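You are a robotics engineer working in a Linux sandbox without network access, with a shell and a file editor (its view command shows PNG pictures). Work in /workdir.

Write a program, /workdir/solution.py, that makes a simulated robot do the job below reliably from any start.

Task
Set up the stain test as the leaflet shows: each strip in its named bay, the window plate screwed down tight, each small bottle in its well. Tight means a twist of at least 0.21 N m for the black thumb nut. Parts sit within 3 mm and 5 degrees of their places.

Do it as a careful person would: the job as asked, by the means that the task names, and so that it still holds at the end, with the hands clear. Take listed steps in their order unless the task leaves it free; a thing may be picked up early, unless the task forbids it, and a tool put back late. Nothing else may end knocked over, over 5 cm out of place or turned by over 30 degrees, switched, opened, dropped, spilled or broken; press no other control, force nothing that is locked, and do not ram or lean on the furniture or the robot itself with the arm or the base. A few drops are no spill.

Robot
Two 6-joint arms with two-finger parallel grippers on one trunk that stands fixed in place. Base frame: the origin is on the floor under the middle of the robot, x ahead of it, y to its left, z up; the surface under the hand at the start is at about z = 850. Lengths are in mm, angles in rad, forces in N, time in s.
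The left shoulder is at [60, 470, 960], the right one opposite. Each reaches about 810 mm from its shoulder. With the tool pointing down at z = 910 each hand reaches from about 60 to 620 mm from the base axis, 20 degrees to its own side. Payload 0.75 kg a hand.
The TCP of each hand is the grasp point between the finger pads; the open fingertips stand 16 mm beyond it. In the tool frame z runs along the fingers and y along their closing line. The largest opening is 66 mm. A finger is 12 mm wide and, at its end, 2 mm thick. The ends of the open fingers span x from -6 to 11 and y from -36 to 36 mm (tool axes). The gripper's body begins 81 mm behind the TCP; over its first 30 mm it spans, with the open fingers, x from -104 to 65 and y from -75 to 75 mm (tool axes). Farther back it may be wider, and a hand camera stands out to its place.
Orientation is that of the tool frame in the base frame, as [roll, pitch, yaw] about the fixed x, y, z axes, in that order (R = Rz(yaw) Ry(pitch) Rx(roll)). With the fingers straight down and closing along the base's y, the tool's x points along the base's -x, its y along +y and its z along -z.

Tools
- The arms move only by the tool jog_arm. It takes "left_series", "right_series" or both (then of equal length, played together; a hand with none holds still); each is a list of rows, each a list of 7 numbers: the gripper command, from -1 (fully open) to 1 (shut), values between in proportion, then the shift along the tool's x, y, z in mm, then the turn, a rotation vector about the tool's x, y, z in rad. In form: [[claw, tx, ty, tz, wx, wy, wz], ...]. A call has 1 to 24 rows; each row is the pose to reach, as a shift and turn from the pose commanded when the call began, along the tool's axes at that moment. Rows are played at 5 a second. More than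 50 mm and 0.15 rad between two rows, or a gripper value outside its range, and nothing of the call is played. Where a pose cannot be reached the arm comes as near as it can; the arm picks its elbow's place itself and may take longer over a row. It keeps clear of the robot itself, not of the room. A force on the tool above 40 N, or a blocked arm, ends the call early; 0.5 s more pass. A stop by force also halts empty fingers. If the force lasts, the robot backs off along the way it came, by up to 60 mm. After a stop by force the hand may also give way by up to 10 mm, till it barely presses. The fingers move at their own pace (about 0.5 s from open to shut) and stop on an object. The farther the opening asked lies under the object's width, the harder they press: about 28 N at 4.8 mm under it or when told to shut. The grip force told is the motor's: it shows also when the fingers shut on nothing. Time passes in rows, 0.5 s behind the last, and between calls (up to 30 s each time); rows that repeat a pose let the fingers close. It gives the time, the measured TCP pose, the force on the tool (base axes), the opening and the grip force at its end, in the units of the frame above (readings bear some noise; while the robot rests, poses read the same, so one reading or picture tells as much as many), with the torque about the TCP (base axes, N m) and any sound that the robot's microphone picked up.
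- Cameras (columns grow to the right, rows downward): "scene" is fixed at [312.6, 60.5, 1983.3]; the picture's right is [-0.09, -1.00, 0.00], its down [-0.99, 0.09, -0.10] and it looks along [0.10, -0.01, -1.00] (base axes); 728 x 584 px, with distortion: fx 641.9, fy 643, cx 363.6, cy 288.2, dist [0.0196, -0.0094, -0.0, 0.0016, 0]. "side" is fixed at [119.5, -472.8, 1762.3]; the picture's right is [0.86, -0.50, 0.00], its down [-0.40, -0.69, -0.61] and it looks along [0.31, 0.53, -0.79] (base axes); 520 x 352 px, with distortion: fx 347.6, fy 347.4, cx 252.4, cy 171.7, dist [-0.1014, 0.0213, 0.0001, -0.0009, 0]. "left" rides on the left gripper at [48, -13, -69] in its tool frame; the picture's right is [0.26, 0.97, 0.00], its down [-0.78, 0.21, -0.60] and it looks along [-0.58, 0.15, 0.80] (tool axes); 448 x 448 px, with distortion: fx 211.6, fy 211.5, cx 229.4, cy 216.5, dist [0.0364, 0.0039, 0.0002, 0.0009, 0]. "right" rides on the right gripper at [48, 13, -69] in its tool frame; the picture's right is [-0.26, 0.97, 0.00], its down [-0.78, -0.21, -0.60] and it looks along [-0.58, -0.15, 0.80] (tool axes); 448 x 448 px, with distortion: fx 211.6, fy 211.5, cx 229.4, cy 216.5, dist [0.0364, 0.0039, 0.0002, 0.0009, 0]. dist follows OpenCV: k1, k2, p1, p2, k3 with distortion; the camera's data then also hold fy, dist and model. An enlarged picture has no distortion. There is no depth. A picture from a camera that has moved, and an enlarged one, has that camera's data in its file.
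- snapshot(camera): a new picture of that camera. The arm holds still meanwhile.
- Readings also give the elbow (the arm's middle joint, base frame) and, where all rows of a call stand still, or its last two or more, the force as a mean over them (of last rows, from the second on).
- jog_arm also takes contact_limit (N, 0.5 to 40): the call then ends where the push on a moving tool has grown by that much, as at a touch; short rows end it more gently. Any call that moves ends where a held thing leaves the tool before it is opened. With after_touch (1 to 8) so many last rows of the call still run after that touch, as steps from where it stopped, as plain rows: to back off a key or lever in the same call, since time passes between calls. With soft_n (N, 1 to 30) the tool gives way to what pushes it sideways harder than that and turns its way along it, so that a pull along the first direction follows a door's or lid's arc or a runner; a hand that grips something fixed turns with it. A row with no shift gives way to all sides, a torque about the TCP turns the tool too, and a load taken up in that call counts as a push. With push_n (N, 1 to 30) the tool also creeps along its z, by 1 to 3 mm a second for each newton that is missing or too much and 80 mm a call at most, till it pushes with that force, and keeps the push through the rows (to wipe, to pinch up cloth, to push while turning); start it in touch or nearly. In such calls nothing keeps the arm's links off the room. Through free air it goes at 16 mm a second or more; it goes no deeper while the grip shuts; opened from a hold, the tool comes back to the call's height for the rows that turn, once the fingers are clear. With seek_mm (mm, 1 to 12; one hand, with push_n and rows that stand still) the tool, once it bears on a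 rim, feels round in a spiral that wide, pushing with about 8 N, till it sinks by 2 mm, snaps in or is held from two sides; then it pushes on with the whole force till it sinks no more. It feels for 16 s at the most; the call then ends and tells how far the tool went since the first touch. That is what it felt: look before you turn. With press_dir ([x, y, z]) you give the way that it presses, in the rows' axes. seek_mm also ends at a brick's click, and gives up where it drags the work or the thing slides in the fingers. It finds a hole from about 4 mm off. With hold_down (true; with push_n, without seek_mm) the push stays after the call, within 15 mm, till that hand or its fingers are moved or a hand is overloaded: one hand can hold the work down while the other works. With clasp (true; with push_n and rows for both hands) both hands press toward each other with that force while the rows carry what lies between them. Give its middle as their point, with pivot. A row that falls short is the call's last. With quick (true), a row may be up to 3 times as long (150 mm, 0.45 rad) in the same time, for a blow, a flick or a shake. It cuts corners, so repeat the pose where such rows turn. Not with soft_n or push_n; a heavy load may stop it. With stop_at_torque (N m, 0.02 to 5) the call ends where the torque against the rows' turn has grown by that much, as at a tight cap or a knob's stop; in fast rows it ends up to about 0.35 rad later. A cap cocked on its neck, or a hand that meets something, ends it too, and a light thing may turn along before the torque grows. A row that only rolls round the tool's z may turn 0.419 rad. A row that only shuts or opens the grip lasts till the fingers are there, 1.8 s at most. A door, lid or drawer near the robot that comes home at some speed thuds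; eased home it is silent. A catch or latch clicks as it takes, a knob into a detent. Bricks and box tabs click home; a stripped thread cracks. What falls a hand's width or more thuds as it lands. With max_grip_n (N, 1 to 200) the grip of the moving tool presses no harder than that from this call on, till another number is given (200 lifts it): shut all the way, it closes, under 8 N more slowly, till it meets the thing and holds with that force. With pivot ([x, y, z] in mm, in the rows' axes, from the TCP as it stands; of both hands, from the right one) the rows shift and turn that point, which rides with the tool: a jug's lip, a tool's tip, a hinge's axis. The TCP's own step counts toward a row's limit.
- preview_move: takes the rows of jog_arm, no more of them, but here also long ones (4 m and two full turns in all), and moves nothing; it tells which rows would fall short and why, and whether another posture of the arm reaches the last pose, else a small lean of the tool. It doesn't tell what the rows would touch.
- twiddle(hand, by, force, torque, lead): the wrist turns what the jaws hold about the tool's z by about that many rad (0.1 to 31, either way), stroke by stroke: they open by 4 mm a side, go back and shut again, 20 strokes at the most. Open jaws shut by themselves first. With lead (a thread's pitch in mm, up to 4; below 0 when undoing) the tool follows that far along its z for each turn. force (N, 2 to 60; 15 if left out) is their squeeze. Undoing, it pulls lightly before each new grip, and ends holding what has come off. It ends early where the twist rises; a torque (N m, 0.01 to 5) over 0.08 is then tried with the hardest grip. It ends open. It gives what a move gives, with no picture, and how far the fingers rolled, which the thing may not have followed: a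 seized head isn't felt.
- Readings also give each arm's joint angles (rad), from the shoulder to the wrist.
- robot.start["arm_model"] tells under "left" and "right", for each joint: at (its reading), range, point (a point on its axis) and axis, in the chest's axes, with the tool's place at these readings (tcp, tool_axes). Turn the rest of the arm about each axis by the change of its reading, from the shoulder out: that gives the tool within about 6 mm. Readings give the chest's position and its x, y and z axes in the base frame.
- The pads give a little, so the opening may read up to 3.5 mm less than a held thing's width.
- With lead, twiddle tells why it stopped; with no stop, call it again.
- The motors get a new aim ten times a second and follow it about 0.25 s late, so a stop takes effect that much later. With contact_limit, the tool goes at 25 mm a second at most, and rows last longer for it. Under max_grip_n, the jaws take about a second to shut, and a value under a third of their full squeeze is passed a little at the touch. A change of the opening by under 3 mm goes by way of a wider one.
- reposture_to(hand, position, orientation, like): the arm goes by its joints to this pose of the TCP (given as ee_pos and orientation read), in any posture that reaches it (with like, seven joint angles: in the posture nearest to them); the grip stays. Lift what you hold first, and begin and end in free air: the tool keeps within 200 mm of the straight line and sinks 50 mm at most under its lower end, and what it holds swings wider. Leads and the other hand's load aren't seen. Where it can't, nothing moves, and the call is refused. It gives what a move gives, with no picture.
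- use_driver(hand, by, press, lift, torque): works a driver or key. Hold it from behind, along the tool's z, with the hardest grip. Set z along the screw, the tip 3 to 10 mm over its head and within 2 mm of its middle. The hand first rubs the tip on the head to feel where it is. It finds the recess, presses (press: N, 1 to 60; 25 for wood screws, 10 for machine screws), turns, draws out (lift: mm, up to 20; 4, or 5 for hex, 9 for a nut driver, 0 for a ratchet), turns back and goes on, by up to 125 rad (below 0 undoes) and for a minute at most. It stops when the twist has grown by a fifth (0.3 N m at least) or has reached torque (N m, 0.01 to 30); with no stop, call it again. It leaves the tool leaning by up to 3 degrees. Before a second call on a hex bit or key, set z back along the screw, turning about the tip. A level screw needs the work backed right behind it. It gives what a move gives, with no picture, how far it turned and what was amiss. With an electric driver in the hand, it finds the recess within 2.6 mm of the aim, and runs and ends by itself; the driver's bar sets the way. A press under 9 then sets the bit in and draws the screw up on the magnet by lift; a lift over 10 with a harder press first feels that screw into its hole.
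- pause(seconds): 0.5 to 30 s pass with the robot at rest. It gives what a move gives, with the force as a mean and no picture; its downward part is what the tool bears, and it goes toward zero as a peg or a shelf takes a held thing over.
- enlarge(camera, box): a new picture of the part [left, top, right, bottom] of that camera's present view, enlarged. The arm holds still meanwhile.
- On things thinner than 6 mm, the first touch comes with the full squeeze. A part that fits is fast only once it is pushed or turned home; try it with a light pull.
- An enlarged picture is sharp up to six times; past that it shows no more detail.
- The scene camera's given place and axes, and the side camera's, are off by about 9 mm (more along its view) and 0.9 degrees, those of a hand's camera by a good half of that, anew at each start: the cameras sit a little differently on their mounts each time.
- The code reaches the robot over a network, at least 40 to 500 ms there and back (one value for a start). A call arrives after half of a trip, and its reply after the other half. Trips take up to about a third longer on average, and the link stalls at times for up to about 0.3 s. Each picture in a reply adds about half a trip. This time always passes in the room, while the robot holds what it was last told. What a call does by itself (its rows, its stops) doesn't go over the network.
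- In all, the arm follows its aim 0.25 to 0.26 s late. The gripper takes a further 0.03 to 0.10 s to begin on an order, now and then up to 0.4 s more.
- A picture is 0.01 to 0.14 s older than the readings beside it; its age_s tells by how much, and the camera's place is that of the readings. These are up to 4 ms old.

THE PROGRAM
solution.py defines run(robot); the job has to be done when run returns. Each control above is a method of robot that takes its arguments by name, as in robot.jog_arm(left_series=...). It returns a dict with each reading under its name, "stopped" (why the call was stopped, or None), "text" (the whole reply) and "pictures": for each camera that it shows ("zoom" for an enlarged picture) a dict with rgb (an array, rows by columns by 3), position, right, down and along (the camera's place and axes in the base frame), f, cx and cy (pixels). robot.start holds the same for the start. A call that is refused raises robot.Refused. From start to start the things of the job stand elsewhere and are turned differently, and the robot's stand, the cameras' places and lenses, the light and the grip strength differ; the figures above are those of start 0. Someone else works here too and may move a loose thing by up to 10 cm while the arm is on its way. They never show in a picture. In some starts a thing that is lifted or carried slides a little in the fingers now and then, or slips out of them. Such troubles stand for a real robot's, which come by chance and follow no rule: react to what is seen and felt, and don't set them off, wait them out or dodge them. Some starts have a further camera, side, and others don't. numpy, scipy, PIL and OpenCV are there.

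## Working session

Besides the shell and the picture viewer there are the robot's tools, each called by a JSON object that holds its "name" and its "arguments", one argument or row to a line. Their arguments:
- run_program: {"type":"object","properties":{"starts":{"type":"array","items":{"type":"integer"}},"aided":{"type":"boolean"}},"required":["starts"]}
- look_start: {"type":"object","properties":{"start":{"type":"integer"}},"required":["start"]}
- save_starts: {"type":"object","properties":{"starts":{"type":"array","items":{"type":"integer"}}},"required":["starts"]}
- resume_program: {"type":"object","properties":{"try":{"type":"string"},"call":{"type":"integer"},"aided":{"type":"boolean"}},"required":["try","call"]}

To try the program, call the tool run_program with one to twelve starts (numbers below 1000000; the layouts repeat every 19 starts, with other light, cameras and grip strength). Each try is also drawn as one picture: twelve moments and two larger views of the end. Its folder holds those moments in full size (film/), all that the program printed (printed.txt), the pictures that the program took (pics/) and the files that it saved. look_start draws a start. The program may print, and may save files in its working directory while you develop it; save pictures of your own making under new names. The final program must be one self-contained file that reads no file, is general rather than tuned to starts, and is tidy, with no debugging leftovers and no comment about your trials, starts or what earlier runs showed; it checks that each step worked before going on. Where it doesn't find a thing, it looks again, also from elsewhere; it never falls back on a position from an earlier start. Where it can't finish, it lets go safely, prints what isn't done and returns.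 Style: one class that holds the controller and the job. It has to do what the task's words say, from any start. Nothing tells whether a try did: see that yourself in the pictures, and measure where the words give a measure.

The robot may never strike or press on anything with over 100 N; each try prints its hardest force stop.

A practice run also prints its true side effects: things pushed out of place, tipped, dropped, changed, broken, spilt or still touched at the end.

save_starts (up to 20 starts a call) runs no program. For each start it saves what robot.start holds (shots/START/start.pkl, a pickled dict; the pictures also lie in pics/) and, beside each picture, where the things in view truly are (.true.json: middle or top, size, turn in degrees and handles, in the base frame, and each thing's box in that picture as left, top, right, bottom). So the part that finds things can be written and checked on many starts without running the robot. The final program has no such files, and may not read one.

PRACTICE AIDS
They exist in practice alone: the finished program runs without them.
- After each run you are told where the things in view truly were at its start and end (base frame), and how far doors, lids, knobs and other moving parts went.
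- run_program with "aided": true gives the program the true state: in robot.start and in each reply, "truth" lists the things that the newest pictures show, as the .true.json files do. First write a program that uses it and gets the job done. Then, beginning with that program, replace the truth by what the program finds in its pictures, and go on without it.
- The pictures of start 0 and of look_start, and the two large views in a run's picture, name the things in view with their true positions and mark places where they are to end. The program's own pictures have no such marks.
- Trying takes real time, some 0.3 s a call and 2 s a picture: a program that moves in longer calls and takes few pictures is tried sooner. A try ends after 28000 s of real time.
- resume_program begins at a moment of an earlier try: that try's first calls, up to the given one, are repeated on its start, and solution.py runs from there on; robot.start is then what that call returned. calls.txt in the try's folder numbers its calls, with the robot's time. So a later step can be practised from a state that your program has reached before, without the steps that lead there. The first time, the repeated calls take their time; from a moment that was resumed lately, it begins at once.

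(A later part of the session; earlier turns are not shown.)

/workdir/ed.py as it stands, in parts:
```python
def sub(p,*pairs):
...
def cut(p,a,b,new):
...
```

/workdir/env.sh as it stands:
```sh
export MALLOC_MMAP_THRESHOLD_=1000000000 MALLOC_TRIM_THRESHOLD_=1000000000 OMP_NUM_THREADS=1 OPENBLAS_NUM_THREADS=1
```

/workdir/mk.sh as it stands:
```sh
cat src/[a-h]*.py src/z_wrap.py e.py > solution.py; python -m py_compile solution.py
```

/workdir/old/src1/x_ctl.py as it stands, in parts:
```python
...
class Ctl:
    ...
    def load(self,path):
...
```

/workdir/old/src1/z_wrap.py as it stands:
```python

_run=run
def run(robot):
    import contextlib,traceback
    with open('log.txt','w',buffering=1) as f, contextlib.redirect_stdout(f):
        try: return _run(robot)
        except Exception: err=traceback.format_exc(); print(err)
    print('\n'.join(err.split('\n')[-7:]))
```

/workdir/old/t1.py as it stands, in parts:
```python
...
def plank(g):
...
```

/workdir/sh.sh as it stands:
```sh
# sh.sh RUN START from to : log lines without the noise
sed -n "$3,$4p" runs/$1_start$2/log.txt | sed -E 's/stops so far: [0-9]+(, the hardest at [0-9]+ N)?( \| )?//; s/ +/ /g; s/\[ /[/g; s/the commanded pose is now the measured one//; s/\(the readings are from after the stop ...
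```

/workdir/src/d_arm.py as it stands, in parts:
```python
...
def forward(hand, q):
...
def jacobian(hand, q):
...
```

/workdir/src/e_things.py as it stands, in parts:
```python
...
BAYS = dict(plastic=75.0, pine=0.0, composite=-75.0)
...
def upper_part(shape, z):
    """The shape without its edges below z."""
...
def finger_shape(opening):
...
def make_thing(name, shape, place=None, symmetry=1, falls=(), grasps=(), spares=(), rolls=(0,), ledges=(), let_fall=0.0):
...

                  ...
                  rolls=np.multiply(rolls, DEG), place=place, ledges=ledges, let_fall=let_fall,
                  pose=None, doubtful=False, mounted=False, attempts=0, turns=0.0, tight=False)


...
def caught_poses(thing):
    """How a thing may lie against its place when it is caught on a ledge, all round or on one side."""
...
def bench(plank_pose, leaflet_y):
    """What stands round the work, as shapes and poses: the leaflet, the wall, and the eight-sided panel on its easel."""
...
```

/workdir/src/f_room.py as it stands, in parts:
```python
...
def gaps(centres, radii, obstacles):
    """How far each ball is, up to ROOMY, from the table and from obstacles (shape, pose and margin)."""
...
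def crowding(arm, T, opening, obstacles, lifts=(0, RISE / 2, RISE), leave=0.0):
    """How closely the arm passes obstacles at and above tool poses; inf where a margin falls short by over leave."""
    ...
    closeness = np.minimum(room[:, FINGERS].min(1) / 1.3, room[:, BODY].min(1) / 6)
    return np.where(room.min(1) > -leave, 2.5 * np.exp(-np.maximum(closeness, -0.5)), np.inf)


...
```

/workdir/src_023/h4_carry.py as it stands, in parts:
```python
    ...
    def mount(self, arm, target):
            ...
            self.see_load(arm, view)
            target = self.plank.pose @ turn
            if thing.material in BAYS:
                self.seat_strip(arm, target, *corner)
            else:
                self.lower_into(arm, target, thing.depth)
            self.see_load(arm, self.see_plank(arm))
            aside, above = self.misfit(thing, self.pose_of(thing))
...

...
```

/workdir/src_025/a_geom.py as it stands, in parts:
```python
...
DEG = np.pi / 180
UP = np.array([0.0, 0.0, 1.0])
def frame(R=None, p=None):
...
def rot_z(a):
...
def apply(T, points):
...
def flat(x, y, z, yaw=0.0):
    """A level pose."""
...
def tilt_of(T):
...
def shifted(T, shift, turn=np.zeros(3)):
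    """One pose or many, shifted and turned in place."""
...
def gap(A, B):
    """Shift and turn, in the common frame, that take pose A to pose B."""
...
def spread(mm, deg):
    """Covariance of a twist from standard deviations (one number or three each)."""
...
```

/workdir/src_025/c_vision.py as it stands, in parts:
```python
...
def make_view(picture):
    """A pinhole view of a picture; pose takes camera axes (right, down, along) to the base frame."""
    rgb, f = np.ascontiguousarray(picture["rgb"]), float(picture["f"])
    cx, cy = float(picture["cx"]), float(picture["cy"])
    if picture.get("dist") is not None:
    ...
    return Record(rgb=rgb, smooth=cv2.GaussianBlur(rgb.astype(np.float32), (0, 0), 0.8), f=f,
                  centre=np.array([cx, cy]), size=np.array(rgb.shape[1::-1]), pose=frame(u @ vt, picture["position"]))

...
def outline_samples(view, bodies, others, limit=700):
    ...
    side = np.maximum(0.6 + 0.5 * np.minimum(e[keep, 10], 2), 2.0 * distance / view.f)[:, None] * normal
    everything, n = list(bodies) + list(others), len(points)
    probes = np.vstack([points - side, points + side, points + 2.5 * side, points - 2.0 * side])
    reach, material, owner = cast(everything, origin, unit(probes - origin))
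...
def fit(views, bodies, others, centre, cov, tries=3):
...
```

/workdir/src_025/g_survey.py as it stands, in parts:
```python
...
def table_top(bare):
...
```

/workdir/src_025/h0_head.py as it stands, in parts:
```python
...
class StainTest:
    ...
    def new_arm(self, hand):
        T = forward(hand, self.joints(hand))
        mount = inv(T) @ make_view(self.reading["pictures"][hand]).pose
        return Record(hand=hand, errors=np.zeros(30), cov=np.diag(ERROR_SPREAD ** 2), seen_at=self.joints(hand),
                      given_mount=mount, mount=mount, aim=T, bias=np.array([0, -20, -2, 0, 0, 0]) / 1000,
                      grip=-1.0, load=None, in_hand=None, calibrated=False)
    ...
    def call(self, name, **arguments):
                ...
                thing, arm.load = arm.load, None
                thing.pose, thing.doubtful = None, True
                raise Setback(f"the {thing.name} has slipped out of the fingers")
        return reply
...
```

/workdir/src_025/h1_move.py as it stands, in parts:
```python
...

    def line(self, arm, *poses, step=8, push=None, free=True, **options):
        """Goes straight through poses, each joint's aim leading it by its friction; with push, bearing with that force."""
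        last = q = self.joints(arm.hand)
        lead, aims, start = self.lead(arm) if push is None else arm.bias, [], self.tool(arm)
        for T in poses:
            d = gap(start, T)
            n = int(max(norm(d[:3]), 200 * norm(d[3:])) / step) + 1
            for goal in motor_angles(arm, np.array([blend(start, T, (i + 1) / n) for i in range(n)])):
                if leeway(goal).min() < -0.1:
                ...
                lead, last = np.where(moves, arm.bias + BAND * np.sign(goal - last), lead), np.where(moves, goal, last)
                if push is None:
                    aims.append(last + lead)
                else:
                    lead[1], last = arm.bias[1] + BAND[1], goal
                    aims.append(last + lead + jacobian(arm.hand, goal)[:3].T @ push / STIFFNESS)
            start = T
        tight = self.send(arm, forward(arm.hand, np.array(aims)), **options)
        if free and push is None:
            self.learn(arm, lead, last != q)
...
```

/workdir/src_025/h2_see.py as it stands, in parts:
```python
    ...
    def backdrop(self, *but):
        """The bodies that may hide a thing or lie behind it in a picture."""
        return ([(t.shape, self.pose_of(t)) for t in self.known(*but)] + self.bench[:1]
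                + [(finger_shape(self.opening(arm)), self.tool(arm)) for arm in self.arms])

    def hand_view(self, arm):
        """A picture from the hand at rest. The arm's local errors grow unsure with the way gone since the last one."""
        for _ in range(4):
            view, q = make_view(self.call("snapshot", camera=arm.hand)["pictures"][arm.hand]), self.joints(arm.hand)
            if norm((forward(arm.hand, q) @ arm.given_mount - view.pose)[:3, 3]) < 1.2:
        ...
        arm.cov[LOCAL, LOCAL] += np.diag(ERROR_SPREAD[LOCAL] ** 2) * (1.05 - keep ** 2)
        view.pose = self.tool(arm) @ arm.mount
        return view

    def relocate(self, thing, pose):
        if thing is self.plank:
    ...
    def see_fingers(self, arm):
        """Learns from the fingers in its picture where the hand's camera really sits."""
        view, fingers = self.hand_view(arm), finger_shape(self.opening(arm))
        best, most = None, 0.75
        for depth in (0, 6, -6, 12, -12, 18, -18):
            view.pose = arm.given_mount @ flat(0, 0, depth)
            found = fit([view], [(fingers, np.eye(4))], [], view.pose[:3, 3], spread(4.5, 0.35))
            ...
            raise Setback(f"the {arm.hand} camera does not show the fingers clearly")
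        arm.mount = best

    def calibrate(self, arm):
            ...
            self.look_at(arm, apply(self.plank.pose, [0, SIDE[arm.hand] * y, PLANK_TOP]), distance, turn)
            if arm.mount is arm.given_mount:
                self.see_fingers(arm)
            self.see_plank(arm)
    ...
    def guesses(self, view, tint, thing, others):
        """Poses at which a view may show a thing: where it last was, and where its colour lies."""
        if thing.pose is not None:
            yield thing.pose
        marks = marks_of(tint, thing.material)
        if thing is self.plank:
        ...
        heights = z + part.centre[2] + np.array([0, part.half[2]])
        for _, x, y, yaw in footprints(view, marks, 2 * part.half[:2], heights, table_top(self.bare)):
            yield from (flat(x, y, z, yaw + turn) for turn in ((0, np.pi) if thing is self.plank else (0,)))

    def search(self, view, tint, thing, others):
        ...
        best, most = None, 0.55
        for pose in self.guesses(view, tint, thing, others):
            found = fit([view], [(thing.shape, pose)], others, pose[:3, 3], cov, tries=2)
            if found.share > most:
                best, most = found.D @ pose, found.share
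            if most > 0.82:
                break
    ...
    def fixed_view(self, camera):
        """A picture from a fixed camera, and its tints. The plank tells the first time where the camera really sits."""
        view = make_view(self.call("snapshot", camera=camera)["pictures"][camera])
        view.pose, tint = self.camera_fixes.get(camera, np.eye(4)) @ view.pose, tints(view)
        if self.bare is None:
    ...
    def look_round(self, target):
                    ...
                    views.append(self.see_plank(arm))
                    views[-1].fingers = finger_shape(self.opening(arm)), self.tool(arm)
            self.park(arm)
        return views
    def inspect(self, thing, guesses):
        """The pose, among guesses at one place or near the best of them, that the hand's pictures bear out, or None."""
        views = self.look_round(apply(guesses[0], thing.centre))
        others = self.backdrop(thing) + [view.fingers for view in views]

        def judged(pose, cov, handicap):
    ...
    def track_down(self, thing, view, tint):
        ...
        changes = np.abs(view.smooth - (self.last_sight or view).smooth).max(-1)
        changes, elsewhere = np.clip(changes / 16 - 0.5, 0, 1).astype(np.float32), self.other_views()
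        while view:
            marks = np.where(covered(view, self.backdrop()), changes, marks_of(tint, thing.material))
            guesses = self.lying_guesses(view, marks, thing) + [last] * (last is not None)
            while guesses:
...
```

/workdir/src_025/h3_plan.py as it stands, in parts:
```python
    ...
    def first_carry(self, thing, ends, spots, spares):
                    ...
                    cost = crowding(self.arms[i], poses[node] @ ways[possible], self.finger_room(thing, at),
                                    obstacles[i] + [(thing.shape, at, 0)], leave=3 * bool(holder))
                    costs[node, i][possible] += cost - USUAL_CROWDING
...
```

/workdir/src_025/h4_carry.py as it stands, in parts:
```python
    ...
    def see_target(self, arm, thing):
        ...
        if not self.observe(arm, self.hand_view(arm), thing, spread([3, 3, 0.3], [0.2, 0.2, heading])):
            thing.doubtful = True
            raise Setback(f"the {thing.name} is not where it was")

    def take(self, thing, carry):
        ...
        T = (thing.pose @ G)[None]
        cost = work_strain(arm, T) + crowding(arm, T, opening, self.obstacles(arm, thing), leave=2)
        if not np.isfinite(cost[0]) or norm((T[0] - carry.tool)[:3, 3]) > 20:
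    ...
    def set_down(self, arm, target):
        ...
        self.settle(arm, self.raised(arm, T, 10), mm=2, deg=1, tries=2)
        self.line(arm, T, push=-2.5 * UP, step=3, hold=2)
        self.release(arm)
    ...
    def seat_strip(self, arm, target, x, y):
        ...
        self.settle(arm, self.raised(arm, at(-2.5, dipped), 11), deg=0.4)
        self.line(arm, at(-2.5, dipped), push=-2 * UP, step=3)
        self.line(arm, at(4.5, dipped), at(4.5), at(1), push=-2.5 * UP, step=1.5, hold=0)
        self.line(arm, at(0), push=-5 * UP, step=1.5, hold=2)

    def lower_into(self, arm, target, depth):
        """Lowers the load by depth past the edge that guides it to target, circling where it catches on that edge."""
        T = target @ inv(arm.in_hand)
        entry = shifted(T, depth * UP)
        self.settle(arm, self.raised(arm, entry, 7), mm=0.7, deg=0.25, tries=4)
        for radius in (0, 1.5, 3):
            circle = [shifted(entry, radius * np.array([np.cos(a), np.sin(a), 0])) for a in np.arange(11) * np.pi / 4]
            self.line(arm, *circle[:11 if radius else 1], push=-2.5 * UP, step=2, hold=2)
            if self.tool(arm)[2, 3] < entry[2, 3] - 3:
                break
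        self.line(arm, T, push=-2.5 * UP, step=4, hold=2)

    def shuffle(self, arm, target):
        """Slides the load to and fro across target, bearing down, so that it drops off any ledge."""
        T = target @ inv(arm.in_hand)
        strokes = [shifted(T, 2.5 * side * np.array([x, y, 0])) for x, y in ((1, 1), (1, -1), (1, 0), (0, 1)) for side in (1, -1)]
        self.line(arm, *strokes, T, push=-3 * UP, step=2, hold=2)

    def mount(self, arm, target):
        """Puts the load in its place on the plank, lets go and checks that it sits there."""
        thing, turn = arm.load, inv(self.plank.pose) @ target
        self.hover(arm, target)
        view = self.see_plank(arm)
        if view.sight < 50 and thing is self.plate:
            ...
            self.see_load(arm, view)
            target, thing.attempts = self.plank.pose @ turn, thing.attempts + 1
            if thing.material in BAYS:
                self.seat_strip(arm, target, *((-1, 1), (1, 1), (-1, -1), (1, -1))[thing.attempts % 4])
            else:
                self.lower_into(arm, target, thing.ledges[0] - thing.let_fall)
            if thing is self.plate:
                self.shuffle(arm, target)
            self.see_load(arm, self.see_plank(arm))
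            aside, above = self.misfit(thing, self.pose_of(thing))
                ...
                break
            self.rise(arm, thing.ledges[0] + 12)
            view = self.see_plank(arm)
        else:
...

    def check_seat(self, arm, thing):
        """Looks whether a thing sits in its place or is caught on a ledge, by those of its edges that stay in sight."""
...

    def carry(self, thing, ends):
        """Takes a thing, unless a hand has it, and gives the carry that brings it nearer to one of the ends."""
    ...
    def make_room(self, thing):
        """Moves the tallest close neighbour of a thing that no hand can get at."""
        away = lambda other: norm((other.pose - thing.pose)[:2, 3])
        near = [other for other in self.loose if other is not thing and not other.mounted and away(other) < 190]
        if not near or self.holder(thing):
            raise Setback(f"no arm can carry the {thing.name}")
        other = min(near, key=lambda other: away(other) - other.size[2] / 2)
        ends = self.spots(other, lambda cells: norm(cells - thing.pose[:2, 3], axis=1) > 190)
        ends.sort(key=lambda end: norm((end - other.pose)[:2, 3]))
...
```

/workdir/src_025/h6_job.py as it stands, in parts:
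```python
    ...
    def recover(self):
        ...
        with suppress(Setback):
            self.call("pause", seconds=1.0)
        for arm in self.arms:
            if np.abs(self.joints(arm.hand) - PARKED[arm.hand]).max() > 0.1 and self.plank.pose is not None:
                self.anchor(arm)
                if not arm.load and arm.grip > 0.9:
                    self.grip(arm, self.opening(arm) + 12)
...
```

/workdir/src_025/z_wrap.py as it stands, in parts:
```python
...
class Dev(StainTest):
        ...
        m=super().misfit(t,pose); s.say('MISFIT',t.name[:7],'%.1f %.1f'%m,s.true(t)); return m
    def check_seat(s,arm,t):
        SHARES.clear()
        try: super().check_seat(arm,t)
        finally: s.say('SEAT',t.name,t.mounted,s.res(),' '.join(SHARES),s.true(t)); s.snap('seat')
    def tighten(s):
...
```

View /workdir/v/a.png

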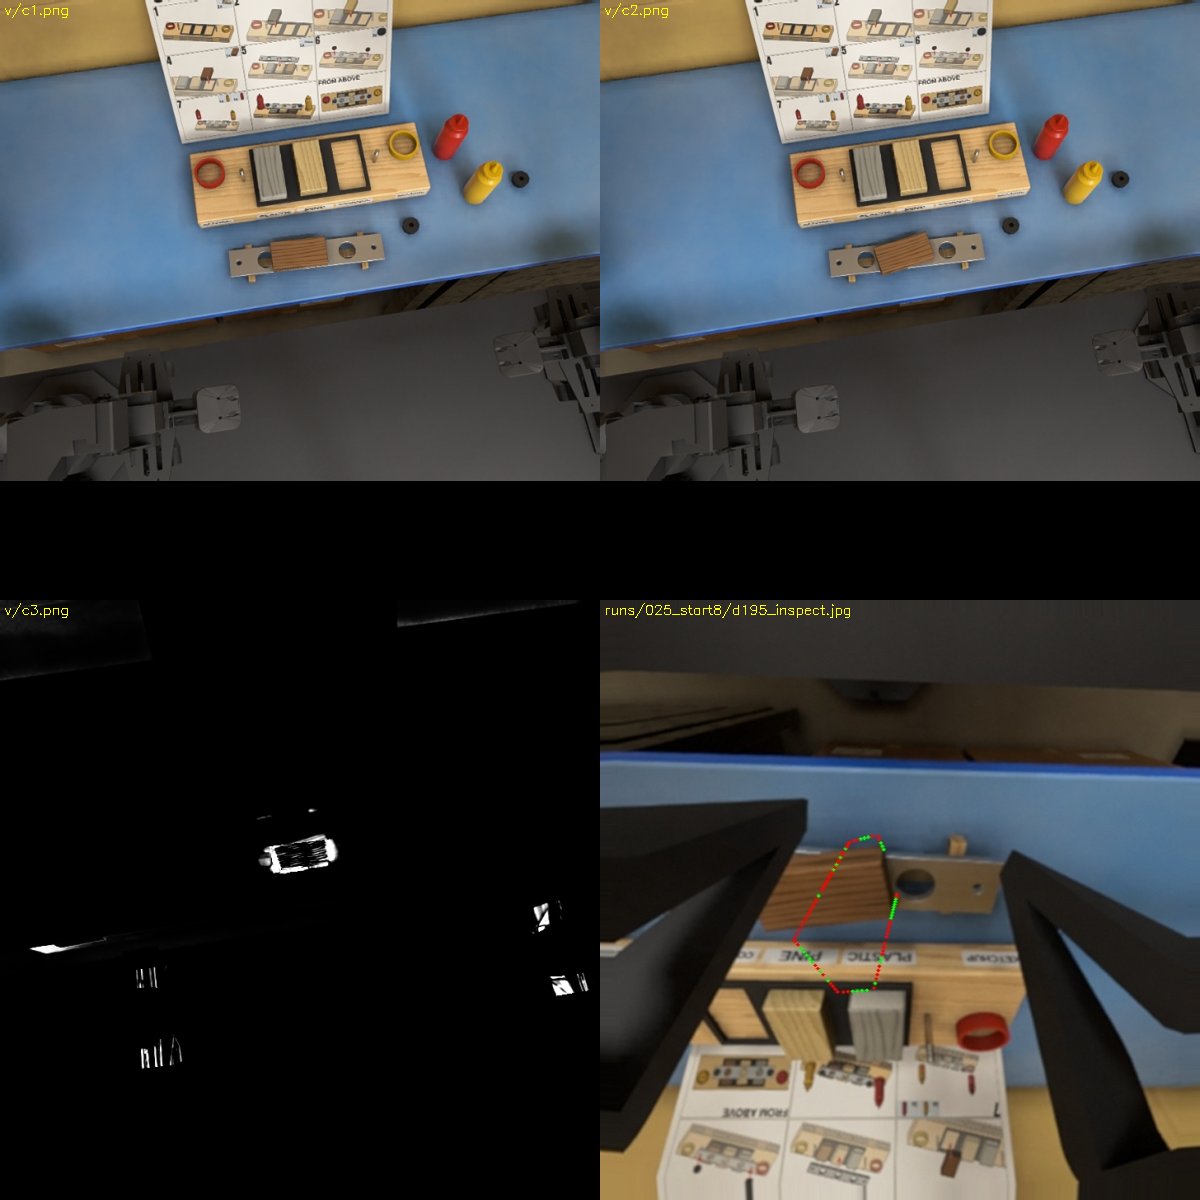

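```bash
cd /workdir; . ./env.sh; python - <<'E'
from ed import *
# views carry their own fingers
sub('c_vision.py','''    """A pinhole view of a picture; pose takes camera axes (right, down, along) to the base frame."""''',
'''    """A pinhole view of a picture; pose takes camera axes (right, down, along) to the base frame.

    Its riders are the bodies that move with the camera, with their poses in its axes."""''',
'''size=np.array(rgb.shape[1::-1]), pose=frame(u @ vt, picture["position"]))''','''size=np.array(rgb.shape[1::-1]), riders=[],
                  pose=frame(u @ vt, picture["position"]))''',
'''    everything, n = list(bodies) + list(others), len(points)
''','''    everything, n = [*bodies, *others, *((shape, view.pose @ pose) for shape, pose in view.riders)], len(points)
''')
sub('h2_see.py','''        return ([(t.shape, self.pose_of(t)) for t in self.known(*but)] + self.bench[:1]
                + [(finger_shape(self.opening(arm)), self.tool(arm)) for arm in self.arms])''',
'''        return [(t.shape, self.pose_of(t)) for t in self.known(*but)] + self.bench[:1]''',
'''        view.pose = self.tool(arm) @ arm.mount
        return view

    def relocate''','''        view.pose, view.riders = self.tool(arm) @ arm.mount, [(finger_shape(self.opening(arm)), inv(arm.mount))]
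        return view

    def relocate''',
'''        view, fingers = self.hand_view(arm), finger_shape(self.opening(arm))
        best, most = None, 0.75
''','''        self.call("pause", seconds=1.0)
        view, fingers = self.snapshot(arm.hand), finger_shape(self.opening(arm))
        arm.given_mount = inv(forward(arm.hand, self.joints(arm.hand))) @ view.pose
        best, most = None, 0.75
''',
'''            view, q = make_view(self.call("snapshot", camera=arm.hand)["pictures"][arm.hand]), self.joints(arm.hand)''',
'''            view, q = self.snapshot(arm.hand), self.joints(arm.hand)''',
'''    def hand_view(self, arm):''','''    def snapshot(self, camera):
        return make_view(self.call("snapshot", camera=camera)["pictures"][camera])

    def hand_view(self, arm):''',
'''        view = make_view(self.call("snapshot", camera=camera)["pictures"][camera])
        view.pose, tint''','''        view = self.snapshot(camera)
        view.pose, tint''',
'''            if arm.mount is arm.given_mount:
''','''            if arm.given_mount is None:
''',
'''        arm.mount = best
''','''        arm.given_mount, arm.mount = given, best
''',
'''        arm.given_mount = inv(forward(arm.hand, self.joints(arm.hand))) @ view.pose
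        best, most = None, 0.75
''','''        given, best, most = inv(forward(arm.hand, self.joints(arm.hand))) @ view.pose, None, 0.75
''','view.pose = arm.given_mount @ flat(0, 0, depth)','view.pose = given @ flat(0, 0, depth)',
'''                    views[-1].fingers = finger_shape(self.opening(arm)), self.tool(arm)
''','',
'''        views = self.look_round(apply(guesses[0], thing.centre))
        others = self.backdrop(thing) + [view.fingers for view in views]
''','''        views, others = self.look_round(apply(guesses[0], thing.centre)), self.backdrop(thing)
''',
# search
'''        """Poses at which a view may show a thing: where it last was, and where its colour lies."""
        if thing.pose is not None:
            yield thing.pose
''','''        """Poses at which a view may show a thing, each with a handicap: where it last was, and where its colour lies."""
        if thing.pose is not None:
            yield thing.pose, 0
''','''        for _, x, y, yaw in footprints(view, marks, 2 * part.half[:2], heights, table_top(self.bare)):
            yield from (flat(x, y, z, yaw + turn) for turn in ((0, np.pi) if thing is self.plank else (0,)))
''','''        places = footprints(view, marks, 2 * part.half[:2], heights, table_top(self.bare))
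        for (score, x, y, yaw), turn in product(places, (0, np.pi) if thing is self.plank else (0,)):
            yield flat(x, y, z, yaw + turn), 0.4 * (places[0][0] - score)
''','''        for pose in self.guesses(view, tint, thing, others):
            found = fit([view], [(thing.shape, pose)], others, pose[:3, 3], cov, tries=2)
            if found.share > most:
                best, most = found.D @ pose, found.share
''','''        solid_things = [] if thing is self.plank else [(self.plank.shape[:1], self.plank.pose, 0)]
        for pose, handicap in self.guesses(view, tint, thing, others):
            found = fit([view], [(thing.shape, pose)], others, pose[:3, 3], cov, tries=2)
            if found.share - handicap > most and gaps(apply(found.D @ pose, thing.bulk), np.zeros(1), solid_things).min() > -6:
                best, most = found.D @ pose, found.share - handicap
''',
'''        changes, elsewhere = np.clip(changes / 16 - 0.5, 0, 1).astype(np.float32), self.other_views()
''','''        changes, elsewhere = np.clip(changes / 16 - 0.5, 0, 1).astype(np.float32), self.other_views()
        if last is not None:
            changes = np.maximum(changes, covered(view, [(thing.shape, last)]) * marks_of(tint, thing.material))
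''')
sub('h0_head.py','''        T = forward(hand, self.joints(hand))
        mount = inv(T) @ make_view(self.reading["pictures"][hand]).pose
''','''        T = forward(hand, self.joints(hand))
        mount = inv(T) @ make_view(self.reading["pictures"][hand]).pose
''','given_mount=mount, mount=mount','given_mount=None, mount=mount',
'''                thing.pose, thing.doubtful = None, True
''','''                thing.doubtful = True
''')
sub('h1_move.py','''    def line(self, arm, *poses, step=8, push=None, free=True, **options):
        """Goes straight through poses, each joint's aim leading it by its friction; with push, bearing with that force."""''',
'''    def line(self, arm, *poses, step=8, push=0.0, drag=0.0, free=True, **options):
        """Goes straight through poses, each joint's aim leading it by its friction.

        With push it bears down with that force, and with drag it also pulls along its way with that force."""''',
'''self.lead(arm) if push is None else arm.bias, [], self.tool(arm)''','''arm.bias if push else self.lead(arm), [], self.tool(arm)''',
'''            d = gap(start, T)
''','''            d = gap(start, T)
            force = drag * np.r_[d[:2] / max(norm(d[:2]), 1), 0] - push * UP
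''',
'''                if push is None:
                    aims.append(last + lead)
                else:
                    lead[1], last = arm.bias[1] + BAND[1], goal
                    aims.append(last + lead + jacobian(arm.hand, goal)[:3].T @ push / STIFFNESS)
''','''                if push:
                    lead[1], last = arm.bias[1] + BAND[1], goal
                aims.append(last + lead + jacobian(arm.hand, goal)[:3].T @ force / STIFFNESS)
''','if free and push is None:','if free and not push:')
sub('h4_carry.py','self.line(arm, T, push=-2.5 * UP, step=3, hold=2)','self.line(arm, T, push=2.5, step=3, hold=2)',
'''push=-2 * UP, step=3)
        self.line(arm, at(4.5, dipped), at(4.5), at(1), push=-2.5 * UP, step=1.5, hold=0)
        self.line(arm, at(0), push=-5 * UP, step=1.5, hold=2)''','''push=2, step=3)
        self.line(arm, at(3, dipped), push=2.5, drag=1, step=1.5, hold=0)
        self.line(arm, at(3), at(1), push=2.5, step=1.5, hold=0)
        self.line(arm, at(0), push=5, step=1.5, hold=2)''')
cut('h4_carry.py','    def lower_into','    def mount','''    def lower_into(self, arm, target, depth):
        """Lowers the load by depth past the edge that guides it to target, circling where it lands on that edge.

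        Each new attempt begins farther aside. Tells whether the load went past the edge."""
        T, attempt = target @ inv(arm.in_hand), arm.load.attempts % 7
        entry = shifted(T, -1.7 * np.sqrt(attempt) * rot_z(2.4 * (attempt - 1))[:, 0] + depth * UP)
        self.settle(arm, self.raised(arm, entry, 7), mm=0.7, deg=0.25, tries=4)
        for radius in (0, 1.5, 3):
            circle = [shifted(entry, radius * rot_z(i * np.pi / 4)[:, 0]) for i in range(11 if radius else 1)]
            self.line(arm, *circle, push=2.5, drag=0.4 * radius, step=2, hold=2)
            if self.tool(arm)[2, 3] < entry[2, 3] - 3:
                self.line(arm, T, push=2.5, step=4, hold=2)
                return True
        return False

    def shuffle(self, arm, target):
        """Slides the load to and fro across target, bearing down, so that it drops off any ledge."""
        T = target @ inv(arm.in_hand)
        strokes = [shifted(T, 2.5 * side * rot_z(a * DEG)[:, 0]) for a in (45, -45, 0, 90) for side in (1, -1)]
        self.line(arm, *strokes, T, push=3, drag=1.3, step=2, hold=0)
        self.line(arm, T, push=3, hold=2)

''')
sub('h4_carry.py','''            target, thing.attempts = self.plank.pose @ turn, thing.attempts + 1
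            if thing.material in BAYS:
                self.seat_strip(arm, target, *((-1, 1), (1, 1), (-1, -1), (1, -1))[thing.attempts % 4])
            else:
                self.lower_into(arm, target, thing.ledges[0] - thing.let_fall)
            if thing is self.plate:
                self.shuffle(arm, target)
''','''            target = self.plank.pose @ turn
            if thing.material in BAYS:
                self.seat_strip(arm, target, *((1, 1), (-1, -1), (1, -1), (-1, 1))[thing.attempts % 4])
            elif self.lower_into(arm, target, thing.ledges[0] - thing.let_fall) and thing is self.plate:
                self.shuffle(arm, target)
''','''            self.rise(arm, thing.ledges[0] + 12)
''','''            thing.attempts += 1
            self.rise(arm, thing.ledges[0] + 12)
''',
'crowding(arm, T, opening, self.obstacles(arm, thing), leave=2)','crowding(arm, T, opening, self.obstacles(arm, thing), leave=thing.leave + 2)',
'''        """Moves the tallest close neighbour of a thing that no hand can get at."""''',
'''        """Moves the tallest close neighbour of a thing that no hand can get at; with none, narrows the margins."""''',
'''        if not near or self.holder(thing):
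            raise Setback(f"no arm can carry the {thing.name}")
''','''        if not near or self.holder(thing):
            thing.leave = min(thing.leave + 3, 9)
            return
''')
cut('h4_carry.py','    def check_seat','    def carry','''    def judge_seat(self, thing, views):
        """Judges whether a thing sits in its place or is caught on a ledge, by those of its edges that stay in sight."""
        shape, others = upper_part(thing.shape, min(thing.ledges[0] + 1, thing.size[2] / 2)), self.backdrop(thing)
        seat, best, most = self.seated(thing, thing.pose), None, 0.5
        guesses = [(seat, 0.6, 0)] + [(seat @ lift, 0.6, 0.06) for lift in caught_poses(thing)] + [(seat, 5, 0.14)]
        for pose, mm, handicap in guesses:
            found = fit(views, [(shape, pose)], others, pose[:3, 3], spread([mm, mm, mm / 2], [mm / 3, mm / 3, mm]), 1)
            if found.share - handicap > most:
                best, most = found.D @ pose, found.share - handicap
        if best is not None:
            self.note_seat(thing, best)
        return best is not None

    def check_seat(self, arm, thing):
        """Looks whether a thing that was let go sits in its place; if it seems not to, also from two other sides."""
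        views = [self.see_plank(arm)]
        if not self.judge_seat(thing, views) or not thing.mounted:
            thing.attempts += 1
            self.park(arm)
            if not self.judge_seat(thing, views + self.look_round(apply(thing.pose, thing.centre))):
                thing.doubtful = True
                raise Setback(f"the {thing.name} is not seen in its place")

''')
sub('h3_plan.py','leave=3 * bool(holder))','leave=thing.leave + 3 * bool(holder))')
sub('e_things.py','attempts=0, turns','attempts=0, leave=0.0, turns')
sub('f_room.py','''    return np.where(room.min(1) > -leave, 2.5 * np.exp(-np.maximum(closeness, -0.5)), np.inf)''',
'''    cost = 2.5 * np.exp(-np.maximum(closeness, 0)) + 4 * np.maximum(-closeness, 0)
    return np.where(room.min(1) > -leave, cost, np.inf)''')
sub('z_wrap.py','''    def check_seat(s,arm,t):
        SHARES.clear()
        try: super().check_seat(arm,t)
        finally: s.say('SEAT',''','''    def judge_seat(s,t,views):
        SHARES.clear()
        try: return super().judge_seat(t,views)
        finally: s.say('SEAT',len(views),''')
E
grep -n "push=" src/h*.py; python lint.py | tail -5
```

```text
src/h1_move.py:48:    def line(self, arm, *poses, step=8, push=0.0, drag=0.0, free=True, **options):
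src/h4_carry.py:70:        self.line(arm, T, push=2.5, step=3, hold=2)
src/h4_carry.py:85:        self.line(arm, at(-2.5, dipped), push=2, step=3)
src/h4_carry.py:86:        self.line(arm, at(3, dipped), push=2.5, drag=1, step=1.5, hold=0)
src/h4_carry.py:87:        self.line(arm, at(3), at(1), push=2.5, step=1.5, hold=0)
src/h4_carry.py:88:        self.line(arm, at(0), push=5, step=1.5, hold=2)
src/h4_carry.py:99:            self.line(arm, *circle, push=2.5, drag=0.4 * radius, step=2, hold=2)
src/h4_carry.py:101:                self.line(arm, T, push=2.5, step=4, hold=2)
src/h4_carry.py:109:        self.line(arm, *strokes, T, push=3, drag=1.3, step=2, hold=0)
src/h4_carry.py:110:        self.line(arm, T, push=3, hold=2)
unused local .0 in genexpr
unused local .0 in genexpr
unused globals []
undefined attrs set() unused set()
1893 lines; long: [(197, 130), (294, 123), (349, 121), (363, 123), (582, 121), (619, 123), (642, 121), (676, 125), (709, 121), (712, 124), (829, 122), (872, 126), (1101, 126), (1110, 122), (1130, 122), (1225, 122), (1260, 121), (1282, 127), (1307, 124), (1324, 123), (1345, 135), (1347, 139), (1354, 124), (1423, 124), (1430, 124), (1537, 123), (1655, 121), (1797, 122), (1805, 121), (1849, 127)]
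```

```bash
cd /workdir; . ./env.sh; cat >> src/z_wrap.py <<'E'
class Butter(Dev):
    """Practice only: lets each thing fall once on its way, to try the recovery."""
    chance=0.75
    def do_job(s):
        s.rng=np.random.default_rng(int(abs(s.reading['left_ee_pos'][0]*10)+abs(s.reading['right_ee_pos'][1]*1000))); s.todo=[t for t in s.loose if s.rng.random()<s.chance]; s.armed=False
        s.screwed_down=True; s.given_up=[]
        try: s.get_ready()
        except Setback as e: print('Trying again',e)
        for _ in range(3):
            StainTest.do_job(s); left=s.steps_left()
            if not left: break
            s.given_up.append(left[0][0])
    def steps_left(s):
        x=[p for p in super().steps_left() if p[0] not in s.given_up]
        return sorted(x,key=lambda p:-('calib' in p[0])*2-('mustard' in p[0]))
    def hover(s,arm,target):
        s.armed=any(arm.load is t for t in s.todo) and s.rng.random()<0.7
        try: super().hover(arm,target)
        finally: s.armed=False
    def send(s,arm,aims,hold=1,**k):
        if s.armed and arm.load and len(aims)>3:
            t=arm.load; s.armed=False; s.todo=[x for x in s.todo if x is not t]
            super().send(arm,aims[:int(s.rng.uniform(0.1,0.95)*len(aims))+1],hold=0)
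            s.say('DROP',t.name,s.pose_of(t)[:3,3],round(tilt_of(s.pose_of(t))/DEG))
            s.robot.jog_arm(**{arm.hand+'_series':[[-1,0,0,0,0,0,0]]*2}); s.n+=1
            s.send(arm,[shifted(arm.aim,60*UP)]*0+[],hold=0); g=arm.grip; arm.grip=-1; arm.load=None; s.rise(arm,70); arm.load=t; arm.grip=g
            s.send(arm,[],hold=4); return False
        return super().send(arm,aims,hold,**k)
E
cat > e.py <<'E'
def experiment(robot):
    Butter(robot).do_job()
E
sh mk.sh
```

```text
(no output)
```

{"name": "run_program", "arguments": {
  "starts": [19,20,22,23,24,26,30,32],
  "aided": true
}}

```text
start 19: the program ran to its end; ended at 1550 s after 784 calls; force stops 2, the hardest at 40 N; side effects: none; picture: runs/026_start19/film.png
truly, at the start (base frame, mm): plastic test strip middle [580.0, 422.0, 862.0], turned -124.0 degrees; pine test strip middle [407.0, 451.0, 862.0], turned -84.0 degrees; composite test strip middle [389.0, 341.0, 862.0], turned 129.0 degrees; window plate middle [342.0, 65.0, 868.0], turned -83.0 degrees; small ketchup bottle middle [468.0, -279.0, 920.0], turned -46.0 degrees; small mustard bottle middle [354.0, -303.0, 920.0], turned -33.0 degrees; black thumb nut middle [388.0, -165.0, 859.0], turned 173.0 degrees; black thumb nut middle [632.0, -309.0, 859.0], turned -60.0 degrees; plate rest middle [342.0, 65.0, 857.0], turned -83.0 degrees; stain test plank middle [510.0, 40.0, 894.0], turned -90.0 degrees
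truly, at the end (base frame, mm): plastic test strip middle [512.0, 117.0, 903.0], turned -90.0 degrees; pine test strip middle [513.0, 42.0, 903.0], turned 90.0 degrees; composite test strip middle [513.0, -32.0, 903.0], turned -90.0 degrees; window plate middle [512.0, 43.0, 920.0], turned -90.0 degrees; small ketchup bottle middle [531.0, 226.0, 961.0], turned 177.0 degrees; small mustard bottle middle [533.0, -143.0, 961.0], turned 93.0 degrees; black thumb nut middle [513.0, -83.0, 940.0], turned 126.0 degrees; black thumb nut middle [512.0, 167.0, 940.0], turned -179.0 degrees; plate rest middle [335.0, 110.0, 857.0], turned -83.0 degrees

start 20: the program ran to its end; ended at 1569 s after 887 calls; force stops 6, the hardest at 49 N; side effects: none; picture: runs/026_start20/film.png
truly, at the start (base frame, mm): plastic test strip middle [591.0, 269.0, 862.0], turned 103.0 degrees; pine test strip middle [382.0, 322.0, 862.0], turned 23.0 degrees; composite test strip middle [356.0, 190.0, 862.0], turned 138.0 degrees; window plate middle [366.0, -35.0, 868.0], turned -84.0 degrees; small ketchup bottle middle [437.0, -326.0, 920.0], turned 19.0 degrees; small mustard bottle middle [559.0, -532.0, 920.0], turned 138.0 degrees; black thumb nut middle [371.0, -226.0, 859.0], turned -166.0 degrees; black thumb nut middle [452.0, -429.0, 859.0], turned 100.0 degrees; plate rest middle [366.0, -35.0, 857.0], turned -84.0 degrees; stain test plank middle [510.0, -60.0, 894.0], turned -90.0 degrees; stain test leaflet middle [714.0, -75.0, 983.0], turned -87.0 degrees
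truly, at the end (base frame, mm): plastic test strip middle [508.0, 419.0, 862.0], turned 141.0 degrees; pine test strip middle [510.0, -61.0, 903.0], turned -90.0 degrees; composite test strip middle [510.0, -135.0, 903.0], turned 90.0 degrees; window plate middle [411.0, -53.0, 854.0], turned -90.0 degrees; small ketchup bottle middle [530.0, 124.0, 961.0], turned -24.0 degrees; small mustard bottle middle [531.0, -245.0, 961.0], turned 168.0 degrees; black thumb nut middle [510.0, -185.0, 940.0], turned -126.0 degrees; black thumb nut middle [509.0, 65.0, 940.0], turned 90.0 degrees; plate rest middle [318.0, -34.0, 857.0], turned -97.0 degrees

start 22: the program ran to its end; ended at 166 s after 83 calls; force stops 0; side effects: none; picture: runs/026_start22/film.png
truly, at the start (base frame, mm): plastic test strip middle [514.0, 343.0, 862.0], turned -136.0 degrees; pine test strip middle [375.0, 372.0, 862.0], turned -85.0 degrees; composite test strip middle [332.0, 256.0, 862.0], turned 8.0 degrees; window plate middle [355.0, 25.0, 868.0], turned -95.0 degrees; small ketchup bottle middle [398.0, -330.0, 920.0], turned -179.0 degrees; small mustard bottle middle [402.0, -418.0, 920.0], turned 85.0 degrees; black thumb nut middle [323.0, -316.0, 859.0], turned -103.0 degrees; black thumb nut middle [535.0, -265.0, 859.0], turned -50.0 degrees; plate rest middle [355.0, 25.0, 857.0], turned -95.0 degrees; stain test plank middle [510.0, 40.0, 894.0], turned -90.0 degrees
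truly, at the end (base frame, mm): plastic test strip middle [514.0, 343.0, 862.0], turned -136.0 degrees; pine test strip middle [375.0, 372.0, 862.0], turned -85.0 degrees; composite test strip middle [332.0, 256.0, 862.0], turned 8.0 degrees; window plate middle [355.0, 25.0, 868.0], turned -95.0 degrees; small ketchup bottle middle [398.0, -330.0, 920.0], turned -179.0 degrees; small mustard bottle middle [402.0, -418.0, 920.0], turned 85.0 degrees; black thumb nut middle [323.0, -316.0, 859.0], turned -103.0 degrees; black thumb nut middle [535.0, -265.0, 859.0], turned -50.0 degrees

start 23: the program ran to its end; ended at 2687 s after 1202 calls; force stops 0; side effects: none; picture: runs/026_start23/film.png
truly, at the start (base frame, mm): plastic test strip middle [595.0, 280.0, 862.0], turned 165.0 degrees; pine test strip middle [486.0, 255.0, 862.0], turned -116.0 degrees; composite test strip middle [319.0, 263.0, 862.0], turned -138.0 degrees; window plate middle [311.0, 5.0, 868.0], turned -82.0 degrees; small ketchup bottle middle [398.0, -323.0, 920.0], turned -173.0 degrees; small mustard bottle middle [535.0, -491.0, 920.0], turned -139.0 degrees; black thumb nut middle [319.0, -309.0, 859.0], turned -124.0 degrees; black thumb nut middle [293.0, -459.0, 859.0], turned 134.0 degrees; plate rest middle [311.0, 5.0, 857.0], turned -82.0 degrees; stain test plank middle [460.0, -60.0, 894.0], turned -90.0 degrees; stain test leaflet middle [665.0, -111.0, 983.0], turned -94.0 degrees
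truly, at the end (base frame, mm): plastic test strip middle [477.0, 15.0, 903.0], turned 87.0 degrees; pine test strip middle [380.0, -6.0, 862.0], turned 178.0 degrees; composite test strip middle [420.0, -124.0, 909.0], turned -70.0 degrees; window plate middle [506.0, 297.0, 854.0], turned -15.0 degrees; small ketchup bottle middle [398.0, -323.0, 920.0], turned -173.0 degrees; small mustard bottle middle [483.0, -245.0, 961.0], turned -112.0 degrees; black thumb nut middle [319.0, -309.0, 859.0], turned -124.0 degrees; black thumb nut middle [293.0, -459.0, 859.0], turned 134.0 degrees; plate rest middle [312.0, 5.0, 857.0], turned -82.0 degrees

start 24: the program ran to its end; ended at 191 s after 84 calls; force stops 0; side effects: none; picture: runs/026_start24/film.png
truly, at the start (base frame, mm): plastic test strip middle [515.0, 270.0, 862.0], turned 121.0 degrees; pine test strip middle [388.0, 274.0, 862.0], turned 14.0 degrees; composite test strip middle [665.0, 281.0, 862.0], turned -50.0 degrees; window plate middle [294.0, -126.0, 868.0], turned -84.0 degrees; small ketchup bottle middle [352.0, -428.0, 920.0], turned 116.0 degrees; small mustard bottle middle [505.0, -372.0, 920.0], turned -67.0 degrees; black thumb nut middle [627.0, -490.0, 859.0], turned -94.0 degrees; black thumb nut middle [282.0, -382.0, 859.0], turned -9.0 degrees; plate rest middle [294.0, -126.0, 857.0], turned -84.0 degrees; stain test plank middle [460.0, -60.0, 894.0], turned -90.0 degrees; stain test leaflet middle [657.0, -39.0, 983.0], turned -93.0 degrees
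truly, at the end (base frame, mm): plastic test strip middle [515.0, 270.0, 862.0], turned 121.0 degrees; pine test strip middle [388.0, 274.0, 862.0], turned 14.0 degrees; composite test strip middle [665.0, 281.0, 862.0], turned -50.0 degrees; window plate middle [294.0, -126.0, 868.0], turned -84.0 degrees; small ketchup bottle middle [352.0, -428.0, 920.0], turned 116.0 degrees; small mustard bottle middle [505.0, -372.0, 920.0], turned -67.0 degrees; black thumb nut middle [627.0, -490.0, 859.0], turned -94.0 degrees; black thumb nut middle [282.0, -382.0, 859.0], turned -9.0 degrees; plate rest middle [294.0, -126.0, 857.0], turned -84.0 degrees

start 26: the program ran to its end; ended at 1090 s after 685 calls; force stops 2, the hardest at 40 N; side effects: none; picture: runs/026_start26/film.png
truly, at the start (base frame, mm): plastic test strip middle [430.0, 440.0, 862.0], turned -40.0 degrees; pine test strip middle [365.0, 305.0, 862.0], turned -12.0 degrees; composite test strip middle [636.0, 418.0, 862.0], turned -34.0 degrees; window plate middle [354.0, 19.0, 868.0], turned -84.0 degrees; small ketchup bottle middle [571.0, -250.0, 920.0], turned -161.0 degrees; small mustard bottle middle [505.0, -401.0, 920.0], turned 26.0 degrees; black thumb nut middle [396.0, -165.0, 859.0], turned -139.0 degrees; black thumb nut middle [435.0, -309.0, 859.0], turned 5.0 degrees; plate rest middle [354.0, 19.0, 857.0], turned -84.0 degrees; stain test plank middle [510.0, 40.0, 894.0], turned -90.0 degrees; stain test leaflet middle [709.0, 57.0, 983.0], turned -94.0 degrees
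truly, at the end (base frame, mm): plastic test strip middle [511.0, 116.0, 903.0], turned -90.0 degrees; pine test strip middle [511.0, 41.0, 903.0], turned 90.0 degrees; composite test strip middle [512.0, -34.0, 903.0], turned 90.0 degrees; window plate middle [511.0, 42.0, 920.0], turned -90.0 degrees; small ketchup bottle middle [532.0, 226.0, 961.0], turned 98.0 degrees; small mustard bottle middle [531.0, -144.0, 961.0], turned 139.0 degrees; black thumb nut middle [396.0, -165.0, 859.0], turned -139.0 degrees; black thumb nut middle [340.0, -383.0, 859.0], turned -75.0 degrees

start 30: the program ran to its end; ended at 12512 s after 5708 calls; force stops 6, the hardest at 40 N; side effects: none; picture: runs/026_start30/film.png
truly, at the start (base frame, mm): plastic test strip middle [558.0, 286.0, 862.0], turned -155.0 degrees; pine test strip middle [418.0, 406.0, 862.0], turned -139.0 degrees; composite test strip middle [300.0, 174.0, 862.0], turned -2.0 degrees; window plate middle [306.0, -136.0, 868.0], turned -95.0 degrees; small ketchup bottle middle [508.0, -369.0, 920.0], turned 86.0 degrees; small mustard bottle middle [367.0, -363.0, 920.0], turned -30.0 degrees; black thumb nut middle [286.0, -371.0, 859.0], turned -72.0 degrees; black thumb nut middle [510.0, -275.0, 859.0], turned 132.0 degrees; plate rest middle [306.0, -136.0, 857.0], turned -95.0 degrees; stain test plank middle [460.0, -10.0, 894.0], turned -90.0 degrees; stain test leaflet middle [669.0, -93.0, 983.0], turned -92.0 degrees
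truly, at the end (base frame, mm): plastic test strip middle [457.0, 63.0, 903.0], turned -90.0 degrees; pine test strip middle [452.0, -47.0, 910.0], turned -82.0 degrees; composite test strip middle [367.0, -315.0, 862.0], turned -60.0 degrees; window plate middle [473.0, 36.0, 923.0], turned -82.0 degrees; small ketchup bottle middle [508.0, -369.0, 920.0], turned 86.0 degrees; small mustard bottle middle [477.0, -197.0, 961.0], turned -25.0 degrees; black thumb nut middle [286.0, -371.0, 859.0], turned -72.0 degrees; black thumb nut middle [470.0, -460.0, 859.0], turned 108.0 degrees; plate rest middle [277.0, -140.0, 857.0], turned -77.0 degrees

start 32: the program ran to its end; ended at 1173 s after 647 calls; force stops 0; side effects: none; picture: runs/026_start32/film.png
truly, at the start (base frame, mm): plastic test strip middle [581.0, 383.0, 862.0], turned -44.0 degrees; pine test strip middle [344.0, 423.0, 862.0], turned -72.0 degrees; composite test strip middle [322.0, 294.0, 862.0], turned -13.0 degrees; window plate middle [317.0, -71.0, 868.0], turned -100.0 degrees; small ketchup bottle middle [336.0, -407.0, 920.0], turned 157.0 degrees; small mustard bottle middle [315.0, -328.0, 920.0], turned 6.0 degrees; black thumb nut middle [465.0, -286.0, 859.0], turned 103.0 degrees; black thumb nut middle [509.0, -218.0, 859.0], turned -14.0 degrees; plate rest middle [317.0, -71.0, 857.0], turned -100.0 degrees; stain test plank middle [460.0, 40.0, 894.0], turned -90.0 degrees; stain test leaflet middle [656.0, 15.0, 983.0], turned -87.0 degrees
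truly, at the end (base frame, mm): plastic test strip middle [461.0, 115.0, 903.0], turned -90.0 degrees; pine test strip middle [460.0, 40.0, 903.0], turned -90.0 degrees; composite test strip middle [461.0, -34.0, 903.0], turned -90.0 degrees; window plate middle [460.0, 44.0, 942.0], turned -90.0 degrees; small ketchup bottle middle [336.0, -407.0, 920.0], turned 157.0 degrees; small mustard bottle middle [480.0, -145.0, 961.0], turned 38.0 degrees; black thumb nut middle [465.0, -286.0, 859.0], turned 103.0 degrees; black thumb nut middle [509.0, -218.0, 859.0], turned -14.0 degrees; plate rest middle [317.0, -71.0, 857.0], turned -100.0 degrees
```

```bash
cd /workdir; for s in 22 24; do echo == $s; W=170 sh sh.sh 026 $s 1 32 | grep -v 'search'; done
```

```text
== 22
#3 t8 swing left 2 miss [0 20 -7 4 -1 2]
#5 t14 swing right 2 miss [-3 23 -6 2 -1 -4]
Trying again the scene camera does not show the plank
#8 t21 swing left 2 miss [-2 7 -5 2 -1 -1]
#10 t24 swing right 2 miss [-1 8 -5 2 0 -4]
Trying again: the scene camera does not show the plank.
#14 t31 swing left 2 miss [1 7 -4 1 1 1]
#16 t33 swing right 2 miss [0 3 -5 1 0 -3]
Trying again: the scene camera does not show the plank.
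#20 t40 swing left 2 miss [1 8 -5 0 1 2]
#22 t43 swing right 2 miss [0 3 -5 -1 1 3]
Trying again: the scene camera does not show the plank.
#26 t51 swing left 2 miss [1 4 -3 -2 -2 0]
#28 t54 swing right 2 miss [2 5 -6 -1 2 3]
Trying again: the scene camera does not show the plank.
#32 t61 swing left 2 miss [-1 6 -1 2 -1 -1]
#34 t64 swing right 2 miss [0 9 -5 0 0 -2]
Trying again: the scene camera does not show the plank.
#38 t72 swing left 2 miss [2 7 -3 0 2 2]
#40 t74 swing right 2 miss [0 5 -5 -1 1 1]
Trying again: the scene camera does not show the plank.
#44 t82 swing left 2 miss [2 8 -3 -1 2 2]
#46 t84 swing right 2 miss [-1 3 -4 1 0 -3]
Trying again: the scene camera does not show the plank.
== 24
#3 t9 swing left 2 miss [6 20 1 -2 -2 3]
#6 t19 swing right 2 miss [1 12 -3 -2 -1 -2]
Trying again the scene camera does not show the plank
#9 t28 swing left 2 miss [5 5 -2 -2 -2 6]
#11 t31 swing right 2 miss [0 7 -4 2 -1 3]
Trying again: the scene camera does not show the plank.
#15 t40 swing left 2 miss [1 6 -1 -2 -2 1]
#17 t43 swing right 2 miss [3 8 -3 -2 -1 3]
Trying again: the scene camera does not show the plank.
#21 t52 swing left 2 miss [-1 6 -4 -2 -1 0]
#23 t55 swing right 2 miss [3 6 -4 0 -1 -3]
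Trying again: the scene camera does not show the plank.
#27 t62 swing left 2 miss [-1 5 -2 -2 -1 0]
#29 t65 swing right 2 miss [0 8 -2 -1 1 -1]
Trying again: the scene camera does not show the plank.
#33 t74 swing left 2 miss [1 6 -2 -2 -1 2]
#35 t77 swing right 2 miss [1 5 -1 -1 0 0]
Trying again: the scene camera does not show the plank.
#39 t85 swing left 2 miss [-2 6 -1 1 1 0]
#41 t88 swing right 2 miss [4 7 -2 -2 -2 5]
Trying again: the scene camera does not show the plank.
#45 t96 swing left 2 miss [-2 3 -1 0 -2 -2]
#47 t100 swing right 2 miss [1 6 -3 2 1 3]
Trying again: the scene camera does not show the plank.
```

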